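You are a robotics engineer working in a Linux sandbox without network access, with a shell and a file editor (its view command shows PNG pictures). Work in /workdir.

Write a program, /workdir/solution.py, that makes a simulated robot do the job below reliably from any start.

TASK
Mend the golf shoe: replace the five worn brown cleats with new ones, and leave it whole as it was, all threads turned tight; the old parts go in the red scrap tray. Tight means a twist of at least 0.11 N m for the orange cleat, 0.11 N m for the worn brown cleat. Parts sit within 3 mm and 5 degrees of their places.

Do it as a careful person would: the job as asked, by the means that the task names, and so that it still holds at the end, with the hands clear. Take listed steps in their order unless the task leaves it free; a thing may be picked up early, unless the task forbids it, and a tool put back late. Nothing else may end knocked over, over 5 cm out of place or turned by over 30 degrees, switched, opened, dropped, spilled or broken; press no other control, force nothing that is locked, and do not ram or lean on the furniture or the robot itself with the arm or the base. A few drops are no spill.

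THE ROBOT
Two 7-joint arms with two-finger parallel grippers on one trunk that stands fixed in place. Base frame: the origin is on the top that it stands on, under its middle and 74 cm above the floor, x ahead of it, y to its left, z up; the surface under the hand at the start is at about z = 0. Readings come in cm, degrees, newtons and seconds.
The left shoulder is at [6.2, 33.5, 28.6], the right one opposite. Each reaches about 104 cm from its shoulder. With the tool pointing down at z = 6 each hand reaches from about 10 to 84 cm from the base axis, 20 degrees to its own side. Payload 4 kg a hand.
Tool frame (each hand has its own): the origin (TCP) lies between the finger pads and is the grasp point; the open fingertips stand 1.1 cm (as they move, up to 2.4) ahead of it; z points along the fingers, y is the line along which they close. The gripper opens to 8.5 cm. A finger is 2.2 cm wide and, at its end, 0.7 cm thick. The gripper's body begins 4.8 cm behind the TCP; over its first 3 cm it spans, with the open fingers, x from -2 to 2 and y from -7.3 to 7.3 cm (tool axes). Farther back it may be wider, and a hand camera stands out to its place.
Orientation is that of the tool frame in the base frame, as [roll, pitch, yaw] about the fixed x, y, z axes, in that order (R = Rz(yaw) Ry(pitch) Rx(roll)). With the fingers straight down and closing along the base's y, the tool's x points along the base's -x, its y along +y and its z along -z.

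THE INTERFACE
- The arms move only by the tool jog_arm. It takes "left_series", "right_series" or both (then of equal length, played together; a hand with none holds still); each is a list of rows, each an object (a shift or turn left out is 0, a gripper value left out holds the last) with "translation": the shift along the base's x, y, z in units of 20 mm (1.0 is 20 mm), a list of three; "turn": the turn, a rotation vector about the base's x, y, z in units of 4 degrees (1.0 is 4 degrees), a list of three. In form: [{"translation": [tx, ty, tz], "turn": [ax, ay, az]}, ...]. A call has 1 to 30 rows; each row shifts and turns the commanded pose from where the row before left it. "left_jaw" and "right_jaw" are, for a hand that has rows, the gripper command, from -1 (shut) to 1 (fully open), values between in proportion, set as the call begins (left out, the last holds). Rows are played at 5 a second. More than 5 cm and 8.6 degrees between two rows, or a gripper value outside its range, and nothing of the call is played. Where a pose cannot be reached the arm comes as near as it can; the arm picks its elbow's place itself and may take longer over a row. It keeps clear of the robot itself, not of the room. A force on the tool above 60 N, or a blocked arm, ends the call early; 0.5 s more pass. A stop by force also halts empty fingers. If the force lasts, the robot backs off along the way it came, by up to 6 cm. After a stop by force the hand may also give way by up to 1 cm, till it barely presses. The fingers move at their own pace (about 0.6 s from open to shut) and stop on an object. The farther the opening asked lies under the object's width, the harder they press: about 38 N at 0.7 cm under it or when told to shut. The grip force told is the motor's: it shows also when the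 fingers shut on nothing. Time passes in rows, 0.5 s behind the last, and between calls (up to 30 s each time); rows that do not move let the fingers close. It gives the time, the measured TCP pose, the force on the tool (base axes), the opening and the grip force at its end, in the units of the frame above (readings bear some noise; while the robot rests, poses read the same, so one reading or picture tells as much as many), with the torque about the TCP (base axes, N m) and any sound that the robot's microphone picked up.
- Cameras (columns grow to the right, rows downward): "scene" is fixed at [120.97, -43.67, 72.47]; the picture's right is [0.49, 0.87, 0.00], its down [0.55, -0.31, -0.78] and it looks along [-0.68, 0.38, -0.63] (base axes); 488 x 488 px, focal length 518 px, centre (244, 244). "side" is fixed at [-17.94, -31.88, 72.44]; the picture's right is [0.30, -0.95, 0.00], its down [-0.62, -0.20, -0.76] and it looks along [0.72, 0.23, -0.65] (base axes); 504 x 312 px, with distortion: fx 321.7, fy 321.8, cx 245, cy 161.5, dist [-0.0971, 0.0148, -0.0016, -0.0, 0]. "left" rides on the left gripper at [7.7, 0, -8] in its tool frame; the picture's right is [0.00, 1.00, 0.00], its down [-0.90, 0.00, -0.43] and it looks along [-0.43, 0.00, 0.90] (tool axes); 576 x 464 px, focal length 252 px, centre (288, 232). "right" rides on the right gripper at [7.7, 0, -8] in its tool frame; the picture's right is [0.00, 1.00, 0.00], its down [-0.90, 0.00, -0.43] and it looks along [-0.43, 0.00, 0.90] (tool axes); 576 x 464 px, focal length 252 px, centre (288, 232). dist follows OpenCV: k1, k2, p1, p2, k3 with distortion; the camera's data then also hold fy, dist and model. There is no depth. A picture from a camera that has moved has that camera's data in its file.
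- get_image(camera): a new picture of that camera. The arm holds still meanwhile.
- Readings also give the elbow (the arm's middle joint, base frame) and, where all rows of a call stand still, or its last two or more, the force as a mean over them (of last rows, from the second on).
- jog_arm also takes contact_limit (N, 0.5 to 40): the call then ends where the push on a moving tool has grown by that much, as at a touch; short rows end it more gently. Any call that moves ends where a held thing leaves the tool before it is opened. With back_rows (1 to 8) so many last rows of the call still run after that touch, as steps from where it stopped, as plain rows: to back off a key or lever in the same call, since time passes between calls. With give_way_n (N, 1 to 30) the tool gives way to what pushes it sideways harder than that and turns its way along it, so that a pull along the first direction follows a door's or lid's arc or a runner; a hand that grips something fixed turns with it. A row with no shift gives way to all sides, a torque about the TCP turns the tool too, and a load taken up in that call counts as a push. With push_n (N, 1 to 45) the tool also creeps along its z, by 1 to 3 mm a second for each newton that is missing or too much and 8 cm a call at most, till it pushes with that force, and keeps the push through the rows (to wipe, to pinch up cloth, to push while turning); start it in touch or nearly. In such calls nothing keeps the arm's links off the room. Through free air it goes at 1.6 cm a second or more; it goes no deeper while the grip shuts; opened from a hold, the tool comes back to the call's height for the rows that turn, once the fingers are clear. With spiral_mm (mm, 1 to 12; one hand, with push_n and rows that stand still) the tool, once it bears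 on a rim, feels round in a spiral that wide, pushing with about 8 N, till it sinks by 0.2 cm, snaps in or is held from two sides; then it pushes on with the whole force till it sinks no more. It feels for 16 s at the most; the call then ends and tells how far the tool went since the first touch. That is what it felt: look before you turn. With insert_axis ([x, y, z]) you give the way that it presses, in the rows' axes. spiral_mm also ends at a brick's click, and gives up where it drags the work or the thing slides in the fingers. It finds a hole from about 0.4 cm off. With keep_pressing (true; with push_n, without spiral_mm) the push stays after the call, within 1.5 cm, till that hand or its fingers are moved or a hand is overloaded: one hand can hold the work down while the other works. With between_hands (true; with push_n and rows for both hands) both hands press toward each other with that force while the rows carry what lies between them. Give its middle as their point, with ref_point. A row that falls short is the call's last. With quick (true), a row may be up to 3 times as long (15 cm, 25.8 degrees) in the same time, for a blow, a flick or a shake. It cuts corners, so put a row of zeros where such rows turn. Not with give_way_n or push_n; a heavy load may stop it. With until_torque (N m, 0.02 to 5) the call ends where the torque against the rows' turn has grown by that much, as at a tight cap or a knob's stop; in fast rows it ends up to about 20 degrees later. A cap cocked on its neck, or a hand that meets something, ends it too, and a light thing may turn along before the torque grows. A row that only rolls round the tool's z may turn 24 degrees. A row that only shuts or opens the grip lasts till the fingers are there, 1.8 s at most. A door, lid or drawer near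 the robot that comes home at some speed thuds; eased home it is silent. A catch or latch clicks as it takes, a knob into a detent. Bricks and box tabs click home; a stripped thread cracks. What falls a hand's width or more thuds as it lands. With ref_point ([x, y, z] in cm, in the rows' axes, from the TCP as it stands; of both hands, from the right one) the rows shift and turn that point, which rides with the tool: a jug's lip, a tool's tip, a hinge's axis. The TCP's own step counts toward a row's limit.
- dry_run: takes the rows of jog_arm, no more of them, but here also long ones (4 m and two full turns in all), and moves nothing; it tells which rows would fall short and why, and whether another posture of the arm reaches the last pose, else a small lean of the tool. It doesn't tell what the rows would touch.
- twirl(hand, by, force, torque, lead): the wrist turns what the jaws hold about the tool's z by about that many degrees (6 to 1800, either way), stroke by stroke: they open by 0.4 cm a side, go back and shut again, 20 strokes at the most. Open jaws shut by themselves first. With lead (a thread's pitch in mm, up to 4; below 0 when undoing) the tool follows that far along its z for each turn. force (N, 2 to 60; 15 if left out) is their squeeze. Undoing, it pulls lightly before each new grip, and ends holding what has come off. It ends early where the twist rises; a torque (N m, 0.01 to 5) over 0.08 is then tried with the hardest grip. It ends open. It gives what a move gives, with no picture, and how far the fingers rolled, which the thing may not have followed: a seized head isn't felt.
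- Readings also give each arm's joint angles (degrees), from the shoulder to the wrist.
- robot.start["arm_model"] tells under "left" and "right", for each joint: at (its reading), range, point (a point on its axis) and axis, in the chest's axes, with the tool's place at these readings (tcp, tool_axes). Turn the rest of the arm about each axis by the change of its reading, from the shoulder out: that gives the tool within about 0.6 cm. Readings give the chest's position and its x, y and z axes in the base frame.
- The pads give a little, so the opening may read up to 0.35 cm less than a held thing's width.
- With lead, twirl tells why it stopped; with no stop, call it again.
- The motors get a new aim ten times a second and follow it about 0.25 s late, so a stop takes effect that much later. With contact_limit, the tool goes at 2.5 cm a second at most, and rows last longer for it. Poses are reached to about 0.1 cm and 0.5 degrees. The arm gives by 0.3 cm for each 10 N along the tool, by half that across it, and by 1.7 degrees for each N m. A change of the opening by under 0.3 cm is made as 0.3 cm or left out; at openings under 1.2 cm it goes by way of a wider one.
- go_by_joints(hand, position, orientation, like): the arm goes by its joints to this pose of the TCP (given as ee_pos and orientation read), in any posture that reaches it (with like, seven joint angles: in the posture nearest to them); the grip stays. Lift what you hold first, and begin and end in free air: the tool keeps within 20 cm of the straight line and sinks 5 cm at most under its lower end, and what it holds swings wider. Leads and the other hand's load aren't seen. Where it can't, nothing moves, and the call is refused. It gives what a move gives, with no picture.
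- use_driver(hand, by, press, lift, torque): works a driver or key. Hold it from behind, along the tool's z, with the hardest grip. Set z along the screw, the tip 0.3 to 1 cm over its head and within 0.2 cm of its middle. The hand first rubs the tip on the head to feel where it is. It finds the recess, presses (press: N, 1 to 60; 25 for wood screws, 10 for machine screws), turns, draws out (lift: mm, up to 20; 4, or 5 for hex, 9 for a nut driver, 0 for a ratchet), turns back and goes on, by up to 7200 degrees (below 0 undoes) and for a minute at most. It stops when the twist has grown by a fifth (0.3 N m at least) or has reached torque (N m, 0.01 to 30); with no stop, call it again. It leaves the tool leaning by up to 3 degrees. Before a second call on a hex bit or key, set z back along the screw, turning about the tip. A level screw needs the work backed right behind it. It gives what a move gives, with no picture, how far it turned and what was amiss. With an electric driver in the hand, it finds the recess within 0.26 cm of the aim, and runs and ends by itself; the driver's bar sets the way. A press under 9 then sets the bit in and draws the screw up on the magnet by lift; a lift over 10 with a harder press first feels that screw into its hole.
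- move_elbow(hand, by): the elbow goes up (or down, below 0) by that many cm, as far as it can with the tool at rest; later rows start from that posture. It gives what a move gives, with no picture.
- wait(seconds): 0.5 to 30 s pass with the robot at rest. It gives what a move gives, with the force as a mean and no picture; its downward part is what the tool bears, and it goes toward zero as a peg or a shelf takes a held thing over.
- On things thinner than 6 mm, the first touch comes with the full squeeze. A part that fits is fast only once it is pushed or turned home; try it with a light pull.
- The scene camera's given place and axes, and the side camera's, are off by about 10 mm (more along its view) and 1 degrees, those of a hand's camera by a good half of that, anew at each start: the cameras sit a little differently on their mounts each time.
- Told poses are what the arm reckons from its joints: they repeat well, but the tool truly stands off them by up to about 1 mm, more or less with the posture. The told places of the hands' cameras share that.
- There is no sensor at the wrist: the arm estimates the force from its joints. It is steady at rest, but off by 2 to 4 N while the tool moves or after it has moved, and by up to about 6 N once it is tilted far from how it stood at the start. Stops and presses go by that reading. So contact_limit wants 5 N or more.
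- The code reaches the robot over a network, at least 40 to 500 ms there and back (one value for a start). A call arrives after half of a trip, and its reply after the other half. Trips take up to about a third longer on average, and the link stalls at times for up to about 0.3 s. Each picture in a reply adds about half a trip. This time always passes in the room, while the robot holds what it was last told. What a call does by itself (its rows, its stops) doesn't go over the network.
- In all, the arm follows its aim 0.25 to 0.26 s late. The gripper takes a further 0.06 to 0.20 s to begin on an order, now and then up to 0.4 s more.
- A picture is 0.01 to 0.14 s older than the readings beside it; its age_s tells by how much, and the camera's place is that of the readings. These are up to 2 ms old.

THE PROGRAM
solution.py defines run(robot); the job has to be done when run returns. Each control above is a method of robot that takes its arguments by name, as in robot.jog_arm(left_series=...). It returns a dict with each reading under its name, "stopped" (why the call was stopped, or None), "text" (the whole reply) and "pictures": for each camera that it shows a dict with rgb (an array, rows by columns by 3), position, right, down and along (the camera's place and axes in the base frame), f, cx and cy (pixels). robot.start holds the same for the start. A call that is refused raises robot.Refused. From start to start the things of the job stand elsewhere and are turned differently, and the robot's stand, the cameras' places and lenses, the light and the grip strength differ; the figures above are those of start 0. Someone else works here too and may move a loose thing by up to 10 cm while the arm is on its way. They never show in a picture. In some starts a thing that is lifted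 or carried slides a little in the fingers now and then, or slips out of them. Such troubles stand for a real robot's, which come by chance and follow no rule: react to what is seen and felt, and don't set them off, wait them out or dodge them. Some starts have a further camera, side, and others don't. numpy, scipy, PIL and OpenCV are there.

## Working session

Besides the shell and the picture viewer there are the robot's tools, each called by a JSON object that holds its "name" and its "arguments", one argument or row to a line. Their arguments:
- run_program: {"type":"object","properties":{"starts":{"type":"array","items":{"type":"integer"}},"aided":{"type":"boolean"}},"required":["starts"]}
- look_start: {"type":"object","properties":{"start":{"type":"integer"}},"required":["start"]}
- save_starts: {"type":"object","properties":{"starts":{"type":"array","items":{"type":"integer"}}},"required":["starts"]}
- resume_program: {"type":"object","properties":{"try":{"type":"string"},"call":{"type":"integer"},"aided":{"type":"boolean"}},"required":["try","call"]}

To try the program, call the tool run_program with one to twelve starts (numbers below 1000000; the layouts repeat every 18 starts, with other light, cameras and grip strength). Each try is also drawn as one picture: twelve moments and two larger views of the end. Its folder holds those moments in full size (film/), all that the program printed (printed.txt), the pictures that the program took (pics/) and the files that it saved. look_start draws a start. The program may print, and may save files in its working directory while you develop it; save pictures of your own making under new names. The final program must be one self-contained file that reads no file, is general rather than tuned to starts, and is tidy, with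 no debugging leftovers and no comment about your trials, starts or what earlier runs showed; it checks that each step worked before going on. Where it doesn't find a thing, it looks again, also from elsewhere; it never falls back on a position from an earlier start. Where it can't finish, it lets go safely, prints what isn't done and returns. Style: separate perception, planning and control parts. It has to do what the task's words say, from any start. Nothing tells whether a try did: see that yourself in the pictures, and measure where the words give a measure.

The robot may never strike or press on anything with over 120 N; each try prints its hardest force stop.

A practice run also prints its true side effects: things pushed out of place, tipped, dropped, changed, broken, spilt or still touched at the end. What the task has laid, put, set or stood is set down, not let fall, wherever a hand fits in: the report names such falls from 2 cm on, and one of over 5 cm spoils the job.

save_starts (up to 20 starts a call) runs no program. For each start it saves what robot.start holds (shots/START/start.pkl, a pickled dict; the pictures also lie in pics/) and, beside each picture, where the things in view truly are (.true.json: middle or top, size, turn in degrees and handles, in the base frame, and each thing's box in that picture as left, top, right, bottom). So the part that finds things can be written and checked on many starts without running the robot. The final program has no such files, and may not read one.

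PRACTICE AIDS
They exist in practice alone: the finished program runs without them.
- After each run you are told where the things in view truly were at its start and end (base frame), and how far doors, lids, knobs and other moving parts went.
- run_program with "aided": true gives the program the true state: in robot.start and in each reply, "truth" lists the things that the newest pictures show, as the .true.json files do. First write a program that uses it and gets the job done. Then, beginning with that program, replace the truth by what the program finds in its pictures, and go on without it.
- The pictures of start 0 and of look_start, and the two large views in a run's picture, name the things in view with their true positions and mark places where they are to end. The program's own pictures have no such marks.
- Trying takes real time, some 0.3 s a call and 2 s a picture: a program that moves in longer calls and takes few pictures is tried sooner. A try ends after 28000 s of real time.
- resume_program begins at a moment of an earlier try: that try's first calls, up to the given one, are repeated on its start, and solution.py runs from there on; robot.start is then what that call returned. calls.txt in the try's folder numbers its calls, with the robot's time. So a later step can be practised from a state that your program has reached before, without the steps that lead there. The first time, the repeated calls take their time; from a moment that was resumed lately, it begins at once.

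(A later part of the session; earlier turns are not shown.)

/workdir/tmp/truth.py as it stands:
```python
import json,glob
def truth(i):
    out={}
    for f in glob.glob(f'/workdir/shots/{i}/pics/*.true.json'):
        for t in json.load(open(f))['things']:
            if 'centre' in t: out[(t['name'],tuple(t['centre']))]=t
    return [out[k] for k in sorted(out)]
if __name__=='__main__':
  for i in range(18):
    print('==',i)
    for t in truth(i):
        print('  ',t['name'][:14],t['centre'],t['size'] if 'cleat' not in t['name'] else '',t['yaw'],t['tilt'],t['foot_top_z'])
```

```bash
cd /workdir; cat dev/p8*.py; cat dev/dbg.py; diff solution.py /tmp/solution_final1.py && echo same
```

```text
class Job:
    """The whole repair: it always takes the step that is due, so a failed one is simply tried again."""
    MAX_SETBACKS, MAX_LOOKS = 40, 30
    LEAST_FIT = {"shoe": 0.6, "leaflet": 0.45, "holder": 0.6, "tray": 0.6}
    # The fingers' gap, the least room and the least slack for a grasp, from easy to cramped.
    GRASP_LEVELS = ((WORK_GAP, 0.15, 0.3), (NARROW_GAP, 0.05, 0.3), (NARROW_GAP, 0.05, -0.8),
                    (NARROW_GAP, -0.3, -0.8), (NARROW_GAP, -0.8, -0.8))

    def __init__(self, robot):
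        self.robot = robot
        self.layout = Layout([shoulder_of(robot.start, side) for side in ("left", "right")])
        self.main, self.helper = (Hand(robot, side, self.layout) for side in ("right", "left"))
        self.hand = None  # the one that is at work
        self.worn_count = 0
        self.tight, self.half_in = set(), set()
        self.surveyed = self.audited = self.worn_given_up = False

    def do(self):
        setbacks = 0
        while step := self.next_step():
            try:
                step()
            except (Trouble, self.robot.Refused) as trouble:
                print("Setback:", trouble)
                setbacks += 1
                if setbacks > self.MAX_SETBACKS:
                    raise Unfinished("too many setbacks") from trouble
                if self.hand:
                    self.hand.recover()

    def next_step(self):
        sockets = self.layout.sockets
        if not self.surveyed:
            return self.survey
        if self.hand.kind and self.hand is self.helper:
            return self.hand_over
        if self.hand.kind:
            return self.fit if self.hand.kind == NEW else self.hand.scrap
        if self.worn_astray() > 0 and not self.worn_given_up:
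            return lambda: self.fetch(WORN)
        for index, kind in enumerate(sockets):
            if kind == NEW and index not in self.tight:
                return lambda: self.tighten(index)
        if EMPTY in sockets:
            return lambda: self.fetch(NEW)
        if WORN in sockets:
            return lambda: self.use(self.main).unscrew(sockets.index(WORN))
        return None if self.audited else self.audit

    def worn_astray(self):
        return self.worn_count - self.layout.sockets.count(WORN) - len(self.layout.scrapped())

    def use(self, hand):
        """Puts a hand to work, the other being parked."""
        if hand is not self.hand:
            self.hand.park()
            self.hand = hand
            hand.open()
        if hand.shoe is None:
            watched, self.layout.watched = self.layout.watched, set()
            try:
                hand.study_sole()
            finally:
                self.layout.watched = watched
        self.layout.set_shoe(hand.shoe)
        return hand

    # ---- Finding things

    def survey(self):
        layout = self.layout
        if self.hand is None:
            self.choose_hands()
        self.hand.open()
        self.overlook([layout.shoe((x, y, 0)) for x, y in ((0, -22), (0, 0), (-22, 0), (0, 20), (28, 10), (28, -10))])
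        shoe = self.find("shoe", SHOE, layout.overviews)
        if shoe is None:
            raise Trouble("the shoe was not found")
        layout.set_shoe(shoe)
        self.find_places(layout.overviews)
        layout.ground = 0.0
        views = self.hand.study_sole()
        for view in layout.overviews:
            view.update()
        layout.overviews += views
        self.find_places(layout.overviews)
        layout.sockets[:] = [socket_state(views, layout.socket(i)) for i in range(len(SOCKETS))]
        if None in layout.sockets or "tray" not in layout.places:
            raise Trouble("the tray or a socket was not seen")
        self.worn_count = layout.sockets.count(WORN)
        layout.watched = {NEW}
        for view in layout.overviews:
            layout.notice(view)
        self.surveyed = True

    def choose_hands(self):
        """The arm nearer to the shoe does the work; the other one gets out of its way."""
        hands = {hand.arm.side: hand for hand in (self.main, self.helper)}
        views = [View(picture, hands[name].arm.mount, hands[name].arm.gap) if name in hands else View(picture)
                 for name, picture in self.robot.start["pictures"].items()]
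        shoe, _ = max((locate([view], SHOE, (45, 0), 55) for view in views), key=lambda found: found[1])
        self.layout.set_shoe(shoe)
        self.main, self.helper = sorted(hands.values(), key=lambda hand: np.linalg.norm(hand.reach.shoulder - shoe.p))
        self.helper.park()
        self.hand = self.main

    def overlook(self, targets):
        views = [self.hand.look_at(np.array(target, float), 50) for target in targets]
        self.layout.overviews += [view for view in views if view]

    def find(self, name, template, views):
        """The pose of a large thing, if need be from further views; None if it is nowhere."""
        layout, known = self.layout, len(self.layout.overviews)
        screens = layout.robot if name == "shoe" else layout.robot + layout.shoe_solids
        around, within = (layout.shoe((25, 0, 0)), 20) if name == "holder" else (layout.shoe.p, 45)
        for target in [None, (30, -35, 0), (75, -25, 0), (75, 25, 0), (30, 35, 0), (25, 0, 0)]:
            if target:
                self.overlook([target])
            pose, fit = locate(views + layout.overviews[known:], template, around, within + 20 * bool(target), screens)
            if fit > self.LEAST_FIT[name]:
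                return pose
        return None

    def find_places(self, views):
        for name, (template, _) in self.layout.MOVABLE.items():
            pose = self.find(name, template, list(views))
            if pose:
                self.layout.set_place(name, pose)

    def search(self, kind):
        """Looks over the table, outward from the likeliest place, till a missing cleat is seen."""
        layout = self.layout
        layout.watched.add(kind)
        found = lambda: layout.strays(kind) or (kind == WORN and self.worn_astray() <= 0)
        around = self.hand.let_go_at if self.hand.let_go_at is not None else layout.shoe((20, 0, 0))
        (left, near), (right, far) = layout.TABLE
        cells = np.r_[corners(np.arange(left, right, 2.0), np.arange(near, far, 2.0), [0.9]),
                      [layout.socket(i) + UP for i in range(len(SOCKETS))]]
        cells = cells[np.min([solid.distance(cells) for solid in layout.furniture("holder", "tray")], axis=0) > 0.8]
        cells = cells[np.argsort(np.linalg.norm((cells - around)[:, :2], axis=1))]
        for hand in (self.main, self.helper):
            self.use(hand).open()
            unseen, tried = np.ones(len(cells), bool), np.zeros(len(cells), bool)
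            for _ in range(self.MAX_LOOKS):
                if found() or not (unseen & ~tried).any():
                    break
                target = cells[unseen & ~tried][0]
                view = hand.look_at(target, 30)
                tried |= np.linalg.norm(cells - target, axis=1) < 5
                if view:
                    spans = np.linalg.norm(view.camera.p - cells, axis=1)
                    plain = (spans < 50) & (view.camera.p[2] - cells[:, 2] > 0.5 * spans)
                    unseen &= ~(plain & (view.sees(cells[:, None], layout.furniture())[:, 0] > 0.9))
            if found():
                return True
            cells = cells[unseen]
        return False

    # ---- The steps

    def fetch(self, kind):
        """Takes up a loose cleat."""
        layout = self.layout
        if not layout.strays(kind):
            if self.search(kind):
                return
            if kind == NEW:
                raise Unfinished("no further new cleat was found")
            self.worn_given_up = True
            return
        sighting = min(layout.strays(kind), key=lambda s: (s.p[2] < SOLE_HEIGHT, s.failures,
                                                           np.linalg.norm(s.p - self.hand.arm.pose.p)))
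        sighting.failures += 1
        hands = [self.hand] + [hand for hand in (self.main, self.helper) if hand is not self.hand]
        hands.sort(key=lambda hand: (hand is self.helper) != (sighting.failures == 3))
        hand = self.use(hands[0])
        cleat = hand.examine(sighting)
        sighting = layout.remember(kind, cleat.p, sighting.failures)
        if (index := layout.socket_under(cleat)) is not None:
            layout.forget(cleat.p)
            layout.sockets[index] = kind
            return
        for (gap, room, slack), taker in itertools.product(self.GRASP_LEVELS, hands):
            if next(plan_grasps(taker.space(cleat.p, gap), cleat, kind, room, slack), None):
                if taker is not hand:
                    cleat, room, slack = self.use(taker).examine(sighting), room - 0.2, slack - 0.2
                taker.pick(cleat, kind, plan_grasps(taker.space(cleat.p, gap), cleat, kind, room, slack), gap)
                return
        raise Trouble("there is no room to take the cleat")

    def hand_over(self):
        self.helper.put_aside(self.main.reach)

    def fit(self):
        hand, index = self.hand, self.layout.sockets.index(EMPTY)
        if not is_square(hand.held):
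            hand.regrip()
        elif hand.start_thread(index):
            self.half_in.add(index)
        else:
            hand.put_aside()
            raise Trouble("the cleat's thread did not take")

    def tighten(self, index):
        hand, strokes_due = self.use(self.main), int(index in self.half_in)
        self.half_in.discard(index)
        if hand.tighten(index, strokes_due):
            self.tight.add(index)
        else:
            hand.unscrew(index)

    def audit(self):
        """Looks the sole and the tray over once more; what is amiss then becomes the next step."""
        layout, hand = self.layout, self.use(self.main)
        views = [hand.look_at(layout.shoe((x, 0, SOLE_HEIGHT)), 24) for x in (-6, 6)]
        for index in range(len(SOCKETS)):
            layout.sockets[index] = socket_state([v for v in views if v], layout.socket(index)) or layout.sockets[index]
        self.tight = {index for index in self.tight if layout.sockets[index] == NEW}
        layout.watched.add(WORN)
        hand.look_at(layout.places["tray"].p, 22)
        self.audited = len(self.tight) == len(SOCKETS) and (self.worn_astray() <= 0 or self.worn_given_up)

    def leave(self):
        """Lays down what is held and takes the hand clear."""
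        if self.hand is None:
            return
        for step in [self.hand.recover, lambda: self.hand.kind and self.hand.put_aside()] * 2 + [self.hand.park]:
            with contextlib.suppress(Trouble, self.robot.Refused):
                step()

    def left_to_do(self):
        sockets = self.layout.sockets
        if not self.surveyed:
            return ["the whole repair"]
        counts = {"worn cleats to take out": sockets.count(WORN), "empty sockets": sockets.count(EMPTY),
                  "new cleats to tighten": sockets.count(NEW) - len(self.tight),
                  "worn cleats not seen in the tray": self.worn_astray()}
        return [f"{what}: {count}" for what, count in counts.items() if count > 0]


def run(robot):
    job = Job(robot)
    try:
        job.do()
    except Exception as reason:  # whatever stops the job, the hand still lets go and gets clear
        print("Stopping:", repr(reason))
    job.leave()
    if undone := job.left_to_do():
        print("Not done - " + "; ".join(undone))
    else:
        print("Done: all cleats are new and tight, the worn ones are in the tray.")


# ---- debugging hooks (not in the final file)
import time as _time, pickle as _pickle
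np.set_printoptions(precision=2, suppress=True, linewidth=220)
_LOG = open('debug.txt', 'w'); _T0 = _time.time(); _DEPTH = [0]; _STATE = {}
def _fmt(x):
    if isinstance(x, Pose): return f'<{x.p} ax{x.axis} y{x.yaw:.0f}>'
    if isinstance(x, Sighting): return f'S({x.kind} {x.p} f{x.failures})'
    if isinstance(x, float): return f'{x:.2f}'
    if isinstance(x, tuple): return '(' + ' '.join(_fmt(y) for y in x) + ')'
    if isinstance(x, (np.ndarray, int, str, bool, np.bool_, type(None))): return str(x)
    return '.'
def _log(*a):
    print(f"{_STATE.get('n', 0):4d} {_STATE.get('t', 0):5.0f}s " + '  ' * _DEPTH[0] + ' '.join(str(x) for x in a), file=_LOG, flush=True)
def _trace(owner, name, enter=True):
    f = getattr(owner, name) if owner else globals()[name]
    def g(*a, **k):
        args = ' '.join(_fmt(x) for x in a if _fmt(x) != '.')
        if enter: _log('>', name, args)
        _DEPTH[0] += 1; t = _time.process_time()
        try: r = f(*a, **k)
        except Exception as e:
            _DEPTH[0] -= 1; _log('!', name, repr(e)[:150]); raise
        _DEPTH[0] -= 1
        if not enter or r is not None: _log('<', name, '' if enter else args, '->', _fmt(r), f'[{_time.process_time() - t:.1f}]')
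        return r
    setattr(owner, name, g) if owner else globals().__setitem__(name, g)
for _n in 'park recover study_sole examine pick take set_down lay_down put_aside regrip scrap unscrew start_thread seat_stem is_tight tighten back_off'.split(): _trace(Hand, _n)
for _n in 'comes_away turn_on spin aim'.split(): _trace(Hand, _n, False)
for _n in 'survey search fetch audit leave'.split(): _trace(Job, _n)
for _n in 'find_cleat find_again calibrate'.split(): _trace(None, _n, False)
_trace(Layout, 'set_place', False); _trace(Arm, 'unwind')
_feel = Arm.feel_toward
def _f(self, pose, *a):
    r = _feel(self, pose, *a); _log('feel', pose.p, 'short %.2f' % r, 'F', self.force); return r
Arm.feel_toward = _f
_travel = Hand.travel
def _t(self, goal):
    t = _time.process_time(); r = _travel(self, goal)
    if not r or self.arm.is_wound_up(): _log('travel', self.arm.side, _fmt(goal), r, self.arm.pose.p, self.arm.joints)
    return r
Hand.travel = _t
_PICS = []
class _Spy:
    def __init__(self, robot): self._r = robot; self.start = robot.start; self.Refused = robot.Refused
    def __getattr__(self, name):
        f = getattr(self._r, name)
        def g(**k):
            r = f(**k); _STATE['n'] = _STATE.get('n', 0) + 1
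            if 't' in r: _STATE['t'] = r['t']
            if r.get('stopped'): _log('stopped:', r['stopped'][:110])
            if name == 'dry_run' and 'every row' not in r['text']: _log('dry:', r['text'][:170])
            if name == 'get_image':
                _STATE['truth'] = r.get('truth')
                job = _STATE['job']; h = job.hand or job.main
                near = sorted([t for t in r.get('truth') or [] if 'centre' in t and 'cleat' in t['name']], key=lambda t: np.linalg.norm(t['centre'] - h.arm.pose.p))[:1]
                _log('pic', len(_PICS), h.arm.pose.p, 'gap', h.arm.gap, [(t['name'][:4], t['centre'], t['yaw'], t['tilt']) for t in near])
                p = dict(r['pictures'][k['camera']]); p['rgb'] = cv2.imencode('.png', p['rgb'])[1]
                _PICS.append((p, k['camera'], h.arm.gap, h.arm.mount.tool.p, h.arm.mount.tool.R, h.arm.mount.error, r.get('truth'), _STATE['n']))
            return r
        return g
_init = Job.__init__
def _i(self, robot): _init(self, robot); _STATE['job'] = self
Job.__init__ = _i
_run = run
def run(robot):
    try: _run(_Spy(robot))
    finally:
        L = _STATE['job'].layout
        _log('loose', [_fmt(s) for s in L.loose])
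        _pickle.dump((_PICS, L.shoe and (L.shoe.p, L.shoe.yaw), {k: (v.p, v.yaw) for k, v in L.places.items()}), open('pics.pkl', 'wb'))
        print(f"calls {_STATE['n']} pics {len(_PICS)} sim {_STATE['t']:.0f}s real {_time.time() - _T0:.0f}s cpu {_time.process_time():.0f}s")
same
```

```bash
cd /workdir; ls runs | tail -5; ls runs/*018* ; cat dev/p1*.py | sed -n 1,158p; cat tmp/common.py
```

```text
018_start1018
018_start1020
018_start1021
018_start1023
018_start1025
runs/018_start1008:
calls.txt
film
film.png
pics
printed.txt
solution.py

runs/018_start1009:
calls.txt
film
film.png
pics
printed.txt
solution.py

runs/018_start1011:
calls.txt
film
film.png
pics
printed.txt
solution.py

runs/018_start1012:
calls.txt
film
film.png
pics
printed.txt
solution.py

runs/018_start1013:
calls.txt
film
film.png
pics
printed.txt
solution.py

runs/018_start1014:
calls.txt
film
film.png
pics
printed.txt
solution.py

runs/018_start1016:
calls.txt
film
film.png
pics
printed.txt
solution.py

runs/018_start1018:
calls.txt
film
film.png
pics
printed.txt
solution.py

runs/018_start1020:
calls.txt
film
film.png
pics
printed.txt
solution.py

runs/018_start1021:
calls.txt
film
film.png
pics
printed.txt
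solution.py

runs/018_start1023:
calls.txt
film
film.png
pics
printed.txt
solution.py

runs/018_start1025:
calls.txt
film
film.png
pics
printed.txt
solution.py
"""Mend a golf shoe: swap its worn brown cleats for new orange ones.

Lengths are in cm, angles in degrees, and places in the robot's base frame.
The file has four parts: the things' shapes, perception, planning and control.
"""
import contextlib
import functools
import itertools
from dataclasses import dataclass

import cv2
import numpy as np
from scipy.optimize import least_squares, minimize
from scipy.spatial import ConvexHull
from scipy.spatial.transform import Rotation

# ======================================================================================
# Shapes of the things and of the hand
# ======================================================================================

UP = np.array([0.0, 0.0, 1.0])
NEW, WORN, EMPTY = "new", "worn", "empty"

# A cleat's origin is the middle of its head; its z points from the stem to the legs.
CLEAT_RADIUS = 1.25
HEAD_HALF = 0.45
STEM_RADIUS, STEM_LENGTH = 0.28, 0.45
THREAD_LEAD = 0.4
# A leg's sections (z, inner radius, outer radius, half width); a worn leg lacks the last.
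LEG = [(-0.29, 0.64, 1.18, 0.34), (0.19, 0.64, 1.18, 0.28), (0.45, 0.8, 1.2, 0.08)]
# The stem, the disc and the hub, each as two circles (radius, z).
BODY = [[(STEM_RADIUS, -0.9), (STEM_RADIUS, -0.4)], [(1.09, -0.36), (1.09, -0.29)], [(0.75, -0.29), (0.53, 0.26)]]

# The shoe's origin is on the table under the middle of its sole; its x points to the toe.
SOLE_HEIGHT = 12.5
SOCKETS = np.array([(-11.2, -2.2), (-11.2, 2.2), (2.0, -3.1), (2.0, 3.1),
                    (7.5, -3.2), (7.5, 3.2), (12.4, 0.0)])
SOLE_HALF_WIDTHS = [(-14.5, 0.9), (-13.6, 2.9), (-11.6, 4.1), (-1.5, 4.5), (3.0, 5.3),
                    (8.0, 5.5), (12.2, 4.1), (14.4, 2.3), (15.1, 0.7)]

TRAY_SIZE, TRAY_WALL, TRAY_FLOOR = (15.0, 12.0, 3.0), 0.5, 0.4
HOLDER_SIZE = (16.0, 10.4, 1.8)
# The leaflet's origin is the middle of its lower edge; its face leans back along y.
LEAFLET_WIDTH, LEAFLET_HEIGHT, LEAFLET_LEAN, LEAFLET_FOOT = 42.0, 26.5, 13.4, 19.3

# The hand, in its tool frame.
FINGER_TIP, FINGER_HALF_WIDTH = 2.35, 1.1
FULL_GAP, WORK_GAP, NARROW_GAP = 8.5, 3.6, 3.2
CAMERA_PLACE = np.array([7.7, 0.0, -8.0])
SIGHT = np.array([-0.3007, 0.0, 0.9537])  # a line of sight just clear of the fingers
WRIST_BACK, UPPER_ARM, FOREARM = 30.95, 42.08, 31.43


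def unit(v):
    return np.asarray(v, float) / np.linalg.norm(v)


def wrap(angle, period=360.0):
    return (angle + period / 2) % period - period / 2


def turn_about(rotvec):
    return Rotation.from_rotvec(rotvec, degrees=True).as_matrix()


def rotation_vector(matrix):
    return Rotation.from_matrix(matrix).as_rotvec(degrees=True)


def turn_z(angle):
    c, s = np.cos(np.radians(angle)), np.sin(np.radians(angle))
    return np.array([[c, -s, 0.0], [s, c, 0.0], [0.0, 0.0, 1.0]])


def azimuth(v):
    return float(np.degrees(np.arctan2(v[1], v[0])))


def angle_between(a, b):
    return float(np.degrees(np.arccos(np.clip(unit(a) @ unit(b), -1, 1))))


def turn_between(a, b):
    """The shortest turn that takes direction a to direction b."""
    hinge = np.cross(a, b)
    return turn_about(hinge * angle_between(a, b) / max(np.linalg.norm(hinge), 1e-9))


def corners(xs, ys, zs):
    return np.array(list(itertools.product(xs, ys, zs)), float)


def ring(radius, z, count=12):
    a = np.linspace(0, 2 * np.pi, count, endpoint=False)
    return np.c_[radius * np.cos(a), radius * np.sin(a), np.full(count, z)]


@dataclass
class Pose:
    """A place and axes; it maps points of its own frame into the base frame."""
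    p: np.ndarray
    R: np.ndarray

    @staticmethod
    def flat(x, y, yaw, z=0.0):
        return Pose(np.array([x, y, z], float), turn_z(yaw))

    def __call__(self, points):
        return np.asarray(points, float) @ self.R.T + self.p

    def __matmul__(self, other):
        return Pose(self(other.p), self.R @ other.R)

    def local(self, points):
        return (np.asarray(points, float) - self.p) @ self.R

    def inverse(self):
        return Pose(-self.p @ self.R, self.R.T)

    def shifted(self, by):
        return Pose(self.p + by, self.R)

    @property
    def axis(self):
        return self.R[:, 2]

    @property
    def yaw(self):
        return azimuth(self.R[:, 0])


class Solid:
    """A convex obstacle."""

    def __init__(self, points, margin=0.0):
        self.planes = np.unique(ConvexHull(points).equations.round(4), axis=0)
        self.planes[:, 3] -= margin
        self.middle = points.mean(0)
        self.radius = np.linalg.norm(points - self.middle, axis=1).max() + margin

    def distance(self, points):
        """Below 0 inside; outside, at most the true distance."""
        return (points @ self.planes[:, :3].T + self.planes[:, 3]).max(-1)

    def entry(self, eye, rays):
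        """How far along each ray the solid begins; infinite where the ray misses it."""
        slope = rays @ self.planes[:, :3].T
        reach = -(self.planes[:, :3] @ eye + self.planes[:, 3]) / np.where(slope == 0, 1e-9, slope)
        first, last = np.where(slope < 0, reach, 0).max(-1), np.where(slope >= 0, reach, np.inf).min(-1)
        return np.where(first < last, first, np.inf)


class Trouble(Exception):
    """A step did not work."""


class Unfinished(Exception):
    """The job cannot be finished."""
import sys,glob,pickle,json,time,os
sys.path.insert(0,'/workdir/tmp')
from truth import truth
src=''.join(open(f).read() for f in sorted(glob.glob('/workdir/dev/p[0-9]_*.py')))
exec(compile(src,'solution','exec'),globals())
np.set_printoptions(precision=2,suppress=True,linewidth=200)
def true_shoe(i):
    T=truth(i%18); yaw=[t['yaw'] for t in T if 'worn' in t['name']][0]
    P=np.array([t['centre'] for t in T if t['centre'][2]>12 and 'cleat' in t['name']])
    c=P.mean(0)-turn_z(yaw)@np.r_[SOCKETS.mean(0),0]
    return Pose.flat(c[0],c[1],yaw)
def true_thing(i,name):
    for k in (i%18,i%18+18):
        for t in truth(k):
            if name in t['name']:
                P=Pose.flat(*t['centre'][:2],t['yaw'])
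                return P@Pose.flat(0,-9.65,0) if name=='leaflet' else P
def start_views(i):
    s=pickle.load(open(f'/workdir/shots/{i}/start.pkl','rb')); out={}
    for k,p in s['pictures'].items():
        if k in('left','right'):
            out[k]=View(p,Mount(told_pose(p).inverse()@Pose(np.array(s[k+'_ee_pos']),Rotation.from_euler('xyz',s[k+'_orientation'],degrees=True).as_matrix())),s[k+'_finger_gap'])
        else: out[k]=View(p)
    return out
def load_log(run):
    L=pickle.load(open(f'/workdir/runs/{run}/log.pkl','rb')); m={'left':Mount(),'right':Mount()}; out=[]
    for tag,pic,p,R,gap,T,side,q,el in L:
        m[side].tool=told_pose(pic).inverse()@Pose(p,R); v=View(pic,m[side],gap); v.tag=tag; v.truth=T; v.rgb=pic['rgb']; v.side=side; out.append(v)
    return out
def montage(ims,cols=4,sc=1.0,f='/workdir/tmp/a.png'):
    ims=[np.uint8(np.clip(i,0,255)) for i in ims]; ims=[np.dstack([i]*3) if i.ndim==2 else i for i in ims]
    while len(ims)%cols: ims.append(ims[0]*0)
    im=np.vstack([np.hstack(ims[i:i+cols]) for i in range(0,len(ims),cols)])[:,:,::-1]
    cv2.imwrite(f,cv2.resize(im,None,fx=sc,fy=sc,interpolation=cv2.INTER_AREA if sc<1 else cv2.INTER_CUBIC))
RUNS=['011_start0','011_start17','011_start10','012_start28','012_start4','012_start32','012_start38','012_start47','012_start55']
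def crop(v,p,r=2.2,n=120,im=None):
    u=v.project(np.array(p,float)); h=r*v.scale(np.array(p,float))
    M=np.array([[2*h/n,0,u[0]-h],[0,2*h/n,u[1]-h]])
    return cv2.warpAffine(v.image if im is None else im,M,(n,n),flags=cv2.INTER_CUBIC|cv2.WARP_INVERSE_MAP)
def cal_log(run):
    V=load_log(run); e,p,yaw=pickle.load(open('/workdir/tmp/cal.pkl','rb'))[run]
    V[0].mount.error=e; V[0].mount.known=True
    for v in V: v.update()
    return V,Pose.flat(p[0],p[1],yaw,p[2])
def loose_sets(V):
    T={tuple(t['centre']):t for v in V for t in v.truth or [] if 'orange' in t['name'] and 'centre' in t and t['centre'][2]<5}
    for c,t in sorted(T.items()):
        vs=[v for v in V if v.tag=='loose' and np.linalg.norm(np.cross(np.array(c)-v.told.p,v.tool.R@SIGHT))<0.8]
        if len(vs)>=2: yield np.array(c),t,vs
def show_fit(patches,pose):
    out=[]
    for p in patches:
        d=p.draw(pose); im=np.dstack([p.view.sample(p.view.image[...,k].copy(),p.points) for k in range(3)])
        out+=[im,np.dstack([p.layers[...,0],d[...,0],d[...,0]])*255,np.dstack([p.layers[...,-1],d[...,-1],d[...,-1]])*255*p.weights[...,-1:].clip(0.3,1)]
    return out
SH={'left':np.array([6,33,28.56]),'right':np.array([6,-33,28.56])}
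def layout_of(run):
    V,sh=cal_log(run); L=Layout(list(SH.values())); L.set_shoe(sh); high=[v for v in V if v.tag=='high']; L.overviews=[v for v in V if v.tag in("high","cal")]; L.watched={NEW,WORN}; L.ground=0
    for n,ar,w in (('leaflet',sh.p,45),('holder',sh((25,0,0)),18),('tray',sh.p,45)):
        P,s=locate(high,L.MOVABLE[n][0],ar,w,L.shoe_solids); L.set_place(n,P)
    L.sockets=[socket_state([v for v in V if v.tag=='cal'],L.socket(i)) for i in range(7)]
    return V,L
def draw_solids(v,solids,im=None):
    im=np.uint8(np.clip(v.image,0,255)).copy()
    for s in solids:
        x,y=np.meshgrid(np.arange(v.width),np.arange(v.height)); r=np.dstack([(x-v.centre[0])/v.focal[0],(y-v.centre[1])/v.focal[1],np.ones_like(x)])@v.camera.R.T
        m=np.uint8(np.isfinite(s.entry(v.camera.p,r))); cv2.drawContours(im,cv2.findContours(m,cv2.RETR_LIST,cv2.CHAIN_APPROX_NONE)[0],-1,(0,255,0),1)
    return im
def true_layout(i):
    T=list({ (t['name'],tuple(t['centre'])):t for k in (i%18,i%18+18) for t in truth(k)}.values())
    L=Layout(list(SH.values())); sh=true_shoe(i); L.set_shoe(sh)
    L.set_place('tray',true_thing(i,'tray') or sh@Pose.flat(-30,0,0)); L.set_place('holder',true_thing(i,'holder') or HOLD.get(i%18) or locate([start_views(i%18)['scene']],HOLDER,sh((25,0,0)),18,L.shoe_solids)[0]); L.set_place('leaflet',true_thing(i,'leaflet'))
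    L.sockets=[NEW]*7; C=[]
    for t in T:
        if 'orange' in t['name'] and t['centre'][2]<6:
            ax={0:UP,180:-UP}.get(t['tilt'],None)
            if ax is None: ax=turn_z(LEAN_AZ)@turn_about([0,t['tilt'],0])@UP
            c=np.array(t['centre'])+0.2*ax
            if t['tilt']==0: c[2]=0.9+(1.8-0.45 if c[2]>2 else 0)
            if t['tilt']==180: c[2]=0.45
            C.append(Pose(c,look_along(ax))); L.loose.append(Sighting(NEW,c,20))
    side=min(SH,key=lambda s:np.linalg.norm(SH[s]-sh.p))
    return L,C,side
LEAN_AZ=12
HOLD={0:Pose.flat(78.4,-6.8,12),14:Pose.flat(77.8,-11,27),2:Pose.flat(78,-3.5,0),11:Pose.flat(83,-3.5,0)}
def pics(run):
    P,shoe,places=pickle.load(open(f'/workdir/runs/{run}/pics.pkl','rb'))
    def view(i):
        p,cam,gap,tp,tR,err,T,n=P[i]; p=dict(p); p['rgb']=cv2.imdecode(p['rgb'],1); m=Mount(Pose(tp,tR))
        if not err.any(): err=next((q[5] for q in P[i:] if q[1]==cam and q[5].any()),err)
        m.error=err; m.known=True
        v=View(p,m,gap); v.truth=T; v.side=cam; v.rgb=p['rgb']; return v
    view.n=len(P); view.P=P
    L=Layout(list(SH.values())); L.set_shoe(Pose.flat(shoe[0][0],shoe[0][1],shoe[1],shoe[0][2])); L.ground=0; L.watched={NEW}
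    for k,(p,y) in places.items(): L.set_place(k,Pose.flat(p[0],p[1],y))
    return view,L
def nearest_truth(v,p,name='cleat'):
    return min([t for t in v.truth or [] if 'centre' in t and name in t['name'] and 'holder' not in t['name']],key=lambda t:np.linalg.norm(t['centre']-p),default=None)
```

```bash
cd /workdir; cat dev/p2*.py
```

```text
# ======================================================================================
# Perception
# ======================================================================================

TABLE_COLOUR = np.array([96.0, 120.0, 148.0], np.float32)


def ramp(x, low, high):
    return np.clip((x - low) / (high - low), 0, 1)


def balance(rgb):
    """Takes out a camera's colour cast and exposure by the blue of the table."""
    image = rgb.astype(np.float32)
    sample = image[::3, ::3].reshape(-1, 3) + 1
    sample = sample[(sample[:, 1] > 45) & (sample[:, 2] > sample[:, 1])]
    if len(sample) < 400:
        return image
    blueness = np.log(sample[:, 2] / sample[:, 0])
    table = sample[blueness > max(0.17, 0.65 * np.percentile(blueness, 90))]
    return image * (TABLE_COLOUR / np.median(table, axis=0)) if len(table) > 400 else image


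def colour_map(image, name):
    """How much each pixel has of a named colour, from 0 to 1."""
    r, g, b = cv2.split(image)
    warmth, redness, yellowness = (r - b) / (r + b + 20), (r - g) / (r + g + 20), (g - b) / (r + 10)
    if name == "white":
        return ramp(np.minimum(r, g), 125, 165) * ramp(abs(warmth), 0.2, 0.12)
    if name == "blue":
        return ramp(warmth, -0.09, -0.15) * ramp(b, 70, 100) * ramp(b, 215, 185)
    if name == "red":
        return ramp(redness, 0.2, 0.35) * ramp(yellowness, 0.095, 0.06)
    if name == "orange":
        return ramp(warmth, 0.15, 0.45) * ramp(redness, 0.12, 0.22) * (1 - colour_map(image, "red"))
    if name == "brown":
        return ramp(warmth, 0.04, 0.12) * ramp(redness, 0.24, 0.15) * ramp(b, 170, 120)
    if name == "black":
        return ramp(warmth, -0.13, -0.07) * ramp(warmth, 0.45, 0.15) * ramp(np.maximum(r, b), 120, 75)
    raise ValueError(name)


def hand_parts(gap):
    """The hand as convex parts, each a set of points in the tool frame."""
    inner, tip = gap / 2, FINGER_TIP - 1.25 * ramp(gap, 3.0, FULL_GAP) ** 2
    width = (-FINGER_HALF_WIDTH, FINGER_HALF_WIDTH)
    parts = []
    for side in (-1, 1):
        mirror = np.array([1, side, 1])
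        parts.append(corners(width, (inner, inner + 0.75), (tip - 3.8, tip)) * mirror)
        parts.append(corners(width, (inner + 0.7, inner + 1.4), (tip - 3.8, tip - 0.7)) * mirror)
        parts.append(np.r_[corners((-1.9, 1.9), (inner, inner + 2.4), [tip - 3.9]),
                           corners((-1.9, 1.9), (0.6, max(6.6, inner + 3.1)), (-7.5, -9.3))] * mirror)
    parts.append(corners((-2, 2), (-3.8, 3.8), (-10, -4.8)))
    parts.append(np.r_[ring(3.9, -10), ring(3.9, -26)])
    parts.append(corners((-5.7, -3), (-1.6, 1.6), (-12.5, -8.7)))
    parts.append(np.r_[corners((6.3, 9.8), (-1.4, 1.4), (-12, -8.3)), corners([3.5], (-1, 1), [-13.2])])
    parts.append(corners((3.5, 8.0), (-4.7, 4.7), (-17.8, -14)))
    return parts


def in_sight(solids, eye, points, allowance=0.7):
    """For each point, whether no solid begins more than the allowance in front of it."""
    span = np.linalg.norm(points - eye, axis=-1)
    rays = (points - eye) / span[..., None]
    return np.min([solid.entry(eye, rays) for solid in solids] + [span], axis=0) > span - allowance


def told_pose(picture):
    axes = np.column_stack([picture[k] for k in ("right", "down", "along")])
    return Pose(np.array(picture["position"], float), Rotation.from_matrix(axes).as_matrix())


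class Mount:
    """How a camera truly sits against its told pose, and where in that pose's frame its hand's tool is."""

    def __init__(self, tool=None):
        self.tool, self.error, self.known = tool, np.zeros(6), False

    def correction(self):
        return Pose(self.error[:3], turn_about(self.error[3:]))


class View:
    """A picture with its camera. Those of a hand's camera also know the tool and the fingers."""

    def __init__(self, picture, mount=None, gap=None):
        self.image = balance(picture["rgb"])
        self.height, self.width = self.image.shape[:2]
        self.told, self.mount, self.gap = told_pose(picture), mount or Mount(), gap
        self.tool = self.told @ mount.tool if mount else None
        self.focal = np.array([picture["f"], picture.get("fy", picture["f"])], float)
        self.centre = np.array([picture["cx"], picture["cy"]], float) - 0.5
        self.distortion = np.array(picture.get("dist", np.zeros(5)), float)
        self.maps = {}
        self.update()

    def update(self):
        """Follows a new estimate of the mount."""
        self.camera = self.told @ self.mount.correction()
        hidden = np.zeros((self.height, self.width), np.uint8)
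        if self.tool is not None:
            for part in hand_parts(self.gap)[:7]:
                outline = cv2.convexHull(np.int32(self.project(self.tool(part))))
                cv2.fillConvexPoly(hidden, outline, 1)
            hidden = cv2.dilate(hidden, np.ones((5, 5) if self.mount.known else (31, 31)))
        self.free = 1 - hidden.astype(np.float32)

    def colour(self, name):
        if name not in self.maps:
            self.maps[name] = colour_map(self.image, name)
        return self.maps[name]

    def project(self, points, camera=None):
        q = (camera or self.camera).local(points)
        xy = np.clip(q[..., :2] / np.maximum(q[..., 2:], 1e-3), -20, 20)
        if self.distortion.any():
            k1, k2, p1, p2, k3 = self.distortion
            x, y = xy[..., 0], xy[..., 1]
            r2 = np.minimum(x * x + y * y, 2.0)
            gain = 1 + r2 * (k1 + r2 * (k2 + r2 * k3))
            xy = np.stack([x * gain + 2 * p1 * x * y + p2 * (r2 + 2 * x * x),
                           y * gain + 2 * p2 * x * y + p1 * (r2 + 2 * y * y)], -1)
        return xy * self.focal + self.centre

    def scale(self, point):
        """Pixels to the cm at a point."""
        return self.focal[0] / max(self.camera.local(point)[2], 1e-3)

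    def sample(self, image, points):
        uv = self.project(points).astype(np.float32)
        rows = uv.reshape(-1, uv.shape[-2] if uv.ndim > 1 else 1, 2)
        return cv2.remap(image, rows, None, cv2.INTER_LINEAR).reshape(uv.shape[:-1])

    def sees(self, points, solids=()):
        """1 for the points in the picture that neither the fingers nor the solids hide, else 0."""
        return self.sample(self.free, points) * in_sight(solids, self.camera.p, points)


# ---- Large things: found by templates of where their colour is and is not -------------

@dataclass
class Template:
    colour: str
    points: np.ndarray
    weights: np.ndarray
    period: float
    body: Solid = None
    front: tuple = (0, 0, 1)

    def telling(self, eye):
        """Leaves out all points if the eye is behind the thing, else those beside it that are in line with it."""
        if self.body is None:
            return float(eye @ self.front > 0)
        return (self.weights > 0) | np.isinf(self.body.entry(eye, self.points - eye))


def flat_template(colour, outline, z, period, spots=()):
    """A flat top: its colour within the outline, but not just outside it or at the spots."""
    grid = corners(np.arange(-18, 18.1, 0.5), np.arange(-9, 9.1, 0.5), [z])
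    depth = np.array([cv2.pointPolygonTest(np.float32(outline), (x, y), True) for x, y, _ in grid])
    to_spot = np.array([min((np.hypot(*(q[:2] - s)) for s in spots), default=9) for q in grid])
    groups = [((depth > 0.1) & (to_spot > 1.6), 1.0), ((depth < -0.1) & (depth > -1.7), -0.5 if len(spots) else -1.0),
              (to_spot < 1.0, -0.5)]
    weights = sum(weight * inside / max(inside.sum(), 1) for inside, weight in groups)
    return Template(colour, grid[weights != 0], weights[weights != 0], period)


def box_template(colour, size):
    """A box: its colour on top, but not around its top or its foot."""
    outline = np.array([(-1, -1), (1, -1), (1, 1), (-1, 1)]) * size[:2] / 2
    top = flat_template(colour, outline, size[2], 180)
    around = top.weights < 0
    weights = np.where(around, 0.7 * top.weights, top.weights)
    body = Solid(np.vstack([np.c_[outline, np.full(4, z)] for z in (0, size[2])]))
    foot = top.points[around] * (1, 1, 0)
    return Template(colour, np.r_[top.points, foot], np.r_[weights, weights[around]], 180, body)


def leaflet_template():
    """The white face, and what is not white: beside it, in front of it and over it."""
    half = LEAFLET_WIDTH / 2

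    def on_face(xs, zs):
        points = corners(xs, [0], zs)
        points[:, 1] = points[:, 2] * LEAFLET_LEAN / LEAFLET_HEIGHT
        return points

    across, levels = np.arange(1 - half, half, 1.0), [0.7, 3, 9, 16, 23, 25.7]
    groups = [(on_face(across, levels[:2]), 0.5), (on_face(across, levels[2:]), 0.5),
              (on_face([-half - 2.5, -half - 1, half + 1, half + 2.5], levels[:4]), -0.35),
              (corners(across, [-2.0, -0.8], [0]), -0.45), (on_face(across, [28.0]), -0.2)]
    return Template("white", np.vstack([g for g, _ in groups]),
                    np.concatenate([np.full(len(g), w / len(g)) for g, w in groups]), 360,
                    front=(0, -LEAFLET_HEIGHT, LEAFLET_LEAN))


SOLE_OUTLINE = SOLE_HALF_WIDTHS + [(x, -y) for x, y in SOLE_HALF_WIDTHS[::-1]]
SHOE = flat_template("white", SOLE_OUTLINE, SOLE_HEIGHT + 0.2, 360, SOCKETS)
TRAY = box_template("red", TRAY_SIZE)
HOLDER = box_template("white", HOLDER_SIZE)
LEAFLET = leaflet_template()


def evidence(views, colour, points, solids=(), telling=lambda view: 1.0):
    """From -0.5 where the views lack the colour to 0.5 where they all have it; and how well each point is seen."""
    total, count = 0.0, 0.0
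    for view in views:
        seen = view.sees(points, solids) * telling(view)
        total = total + seen * (view.sample(view.colour(colour), points) - 0.5)
        count = count + seen
    return total / np.maximum(count, 1), np.minimum(count, 1)


def agreement(views, template, pose, solids=(), enough=0.4):
    """The share of the template that the views show, and its fit: 1 if all is right and enough of it is shown."""
    amounts, seen = evidence(views, template.colour, pose(template.points), solids,
                             lambda view: template.telling(pose.local(view.camera.p)))
    parts = (template.weights > 0, template.weights < 0)
    shares = [abs(seen[part] @ template.weights[part]) for part in parts]
    fit = sum(amounts[part] @ template.weights[part] / max(share, enough) for part, share in zip(parts, shares))
    return min(shares), float(fit)


def locate(views, template, around, within, solids=(), step=0.75):
    """Where the template fits the views best, and how well."""
    margin = np.linalg.norm(template.points[:, :2], axis=1).max()
    pad, reach = int(margin / step) + 2, int(within / step)
    line = np.arange(-reach - pad, reach + pad + 1) * step
    x, y = np.meshgrid(around[0] + line, around[1] + line)
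    levels = {z: np.float32(evidence(views, template.colour, np.dstack([x, y, np.full_like(x, z)]), solids)[0])
              for z in np.unique(template.points[:, 2])}
    found = []
    for yaw in np.arange(0, template.period, 6.0):
        cells = np.int32(np.round((template.points @ turn_z(yaw).T)[:, :2] / step)) + pad
        score = 0
        for z, level in levels.items():
            here = template.points[:, 2] == z
            kernel = np.zeros((2 * pad + 1, 2 * pad + 1), np.float32)
            np.add.at(kernel, (cells[here, 1], cells[here, 0]), template.weights[here])
            score = score + cv2.matchTemplate(level, kernel, cv2.TM_CCORR)
        _, top, _, (i, j) = cv2.minMaxLoc(score)
        found.append((top, (x[0, i + pad], y[j + pad, 0], yaw)))

    def refined(guess):
        simplex = guess + np.r_[np.zeros((1, 3)), np.diag([0.6, 0.6, 3.0])]
        return minimize(lambda g: -agreement(views, template, Pose.flat(*g), solids)[1], guess, method="Nelder-Mead",
                        options={"initial_simplex": simplex, "xatol": 0.03, "fatol": 1e-4})

    best = np.array(max(found)[1])
    fit = min((refined(best + (0, 0, turn)) for turn in ((0, 90) if template.body else (0,))), key=lambda f: f.fun)
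    return Pose.flat(*fit.x), -fit.fun
```

```bash
cd /workdir; cat runs/018_start1012/printed.txt; cut -c1-260 runs/018_start1012/calls.txt | head -60; cat runs/018_start1009/printed.txt; cat tmp/t23.py; cat tmp/t21.py
```

```text
Stopping: error("OpenCV(4.12.0) :-1: error: (-5:Bad argument) in function 'matchTemplate'\n> Overload resolution failed:\n>  - image is not a numpy array, neither a scalar\n>  - Expected Ptr<cv::UMat> for argument 'image'\n")
Not done - the whole repair
1 0.4 s dry_run
2 4.1 s jog_arm
3 5.9 s jog_arm
4 6.1 s dry_run
5 6.2 s dry_run
6 6.2 s dry_run
7 6.3 s dry_run
8 6.4 s dry_run
9 6.5 s dry_run
10 6.6 s dry_run
11 6.7 s dry_run
12 6.8 s dry_run
13 6.9 s dry_run
14 7.0 s dry_run
15 7.1 s dry_run
16 7.3 s dry_run
17 7.4 s dry_run
18 7.5 s dry_run
19 7.7 s dry_run
20 7.8 s dry_run
21 7.9 s dry_run
22 8.0 s dry_run
23 8.1 s dry_run
24 8.2 s dry_run
25 8.3 s dry_run
26 8.4 s dry_run
27 8.6 s dry_run
28 8.7 s dry_run
29 8.8 s dry_run
30 8.9 s dry_run
31 9.1 s dry_run
32 9.2 s dry_run
33 9.4 s dry_run
34 9.5 s dry_run
35 9.6 s dry_run
36 9.7 s dry_run
37 9.8 s dry_run
38 9.9 s dry_run
39 10.1 s dry_run
40 10.2 s dry_run
41 10.3 s dry_run
42 10.4 s dry_run
43 10.5 s dry_run
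44 10.6 s dry_run
45 10.7 s dry_run
46 10.8 s dry_run
47 10.9 s dry_run
48 11.0 s dry_run
49 11.1 s dry_run
50 11.2 s dry_run
51 11.4 s dry_run
52 11.5 s dry_run
53 11.6 s dry_run
54 11.7 s dry_run
55 11.8 s dry_run
56 11.9 s dry_run
57 12.0 s dry_run
58 12.1 s dry_run
59 12.2 s dry_run
60 12.3 s dry_run
Setback: the cleat could not be made out where it was seen
Setback: the cleat has slipped out of the fingers
Setback: there is no room to take the cleat
Setback: there is no room to take the cleat
Setback: there is no room to take the cleat
Setback: there is no room to take the cleat
Setback: the cleat has moved
Setback: the cleat could not be made out where it was seen
Setback: the cleat could not be made out where it was seen
Setback: the cleat could not be made out where it was seen
Setback: the cleat has slipped out of the fingers
Setback: the cleat has slipped out of the fingers
Not done - worn cleats not seen in the tray: 1
exec(open('/workdir/tmp/common.py').read())
view,L=pics('015_start12')
R=Reach(SH['right'])
for xy in ((101.3,-2.75),(102,-2),(99,3),(102.5,-8),(104,-12),(103,-3)):
    cleat=Pose.flat(*xy,92,0.94)
    for gap,room,slack in Job.GRASP_LEVELS:
        sp=Space(R,L.furniture(),gap); g=next(plan_grasps(sp,cleat,NEW,room,slack),None)
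        if g: print(xy,gap,room,slack,g.axis,np.array(sp.room(g)),'%.2f'%R.slack(g),g.local(cleat.p),[round(R.slack(p),1) for p in sum(grasp_way(g),[])]); break
    else: print(xy,'none',np.linalg.norm(cleat.p-R.shoulder))
view,L=pics('015_start11')
v=view(33); sp=Space(R,L.solids(),3.6); goal=Pose(np.array([59.81,8.03,8.05]),tool_axes(140,35)); print(goal.axis)
t=time.time(); print([len(r) for r in sp.direct_routes(v.tool,goal)],[len(r) for r in itertools.islice(sp.routes(v.tool,goal),3)],time.time()-t)
exec(open('/workdir/tmp/common.py').read())
i=int(sys.argv[1]); L,C,side=true_layout(i); L.loose=[]; other='left' if side=='right' else 'right'
LV=Job.GRASP_LEVELS
for y in np.arange(-10.5,10.6,1.5):
    row=''
    for x in np.arange(-40,36,3.0):
        p=L.shoe((x,y,0.9))
        if min(s.distance(p+ring(1.25,0)).min() for s in L.furniture())<-0.1 or L.is_over('holder',HOLDER_SIZE,p): row+=' #'; continue
        c=Pose(p,np.eye(3)); r='X'
        for (k,(gap,room)),a in itertools.product(enumerate(LV),(side,other)):
            if next(plan_grasps(Space(Reach(SH[a]),L.solids(p),gap),c,NEW,room),None):
                r=('.123' if a==side else 'habc')[k]; break
        row+=' '+r
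    print('%5.1f'%y,row,flush=True)
```

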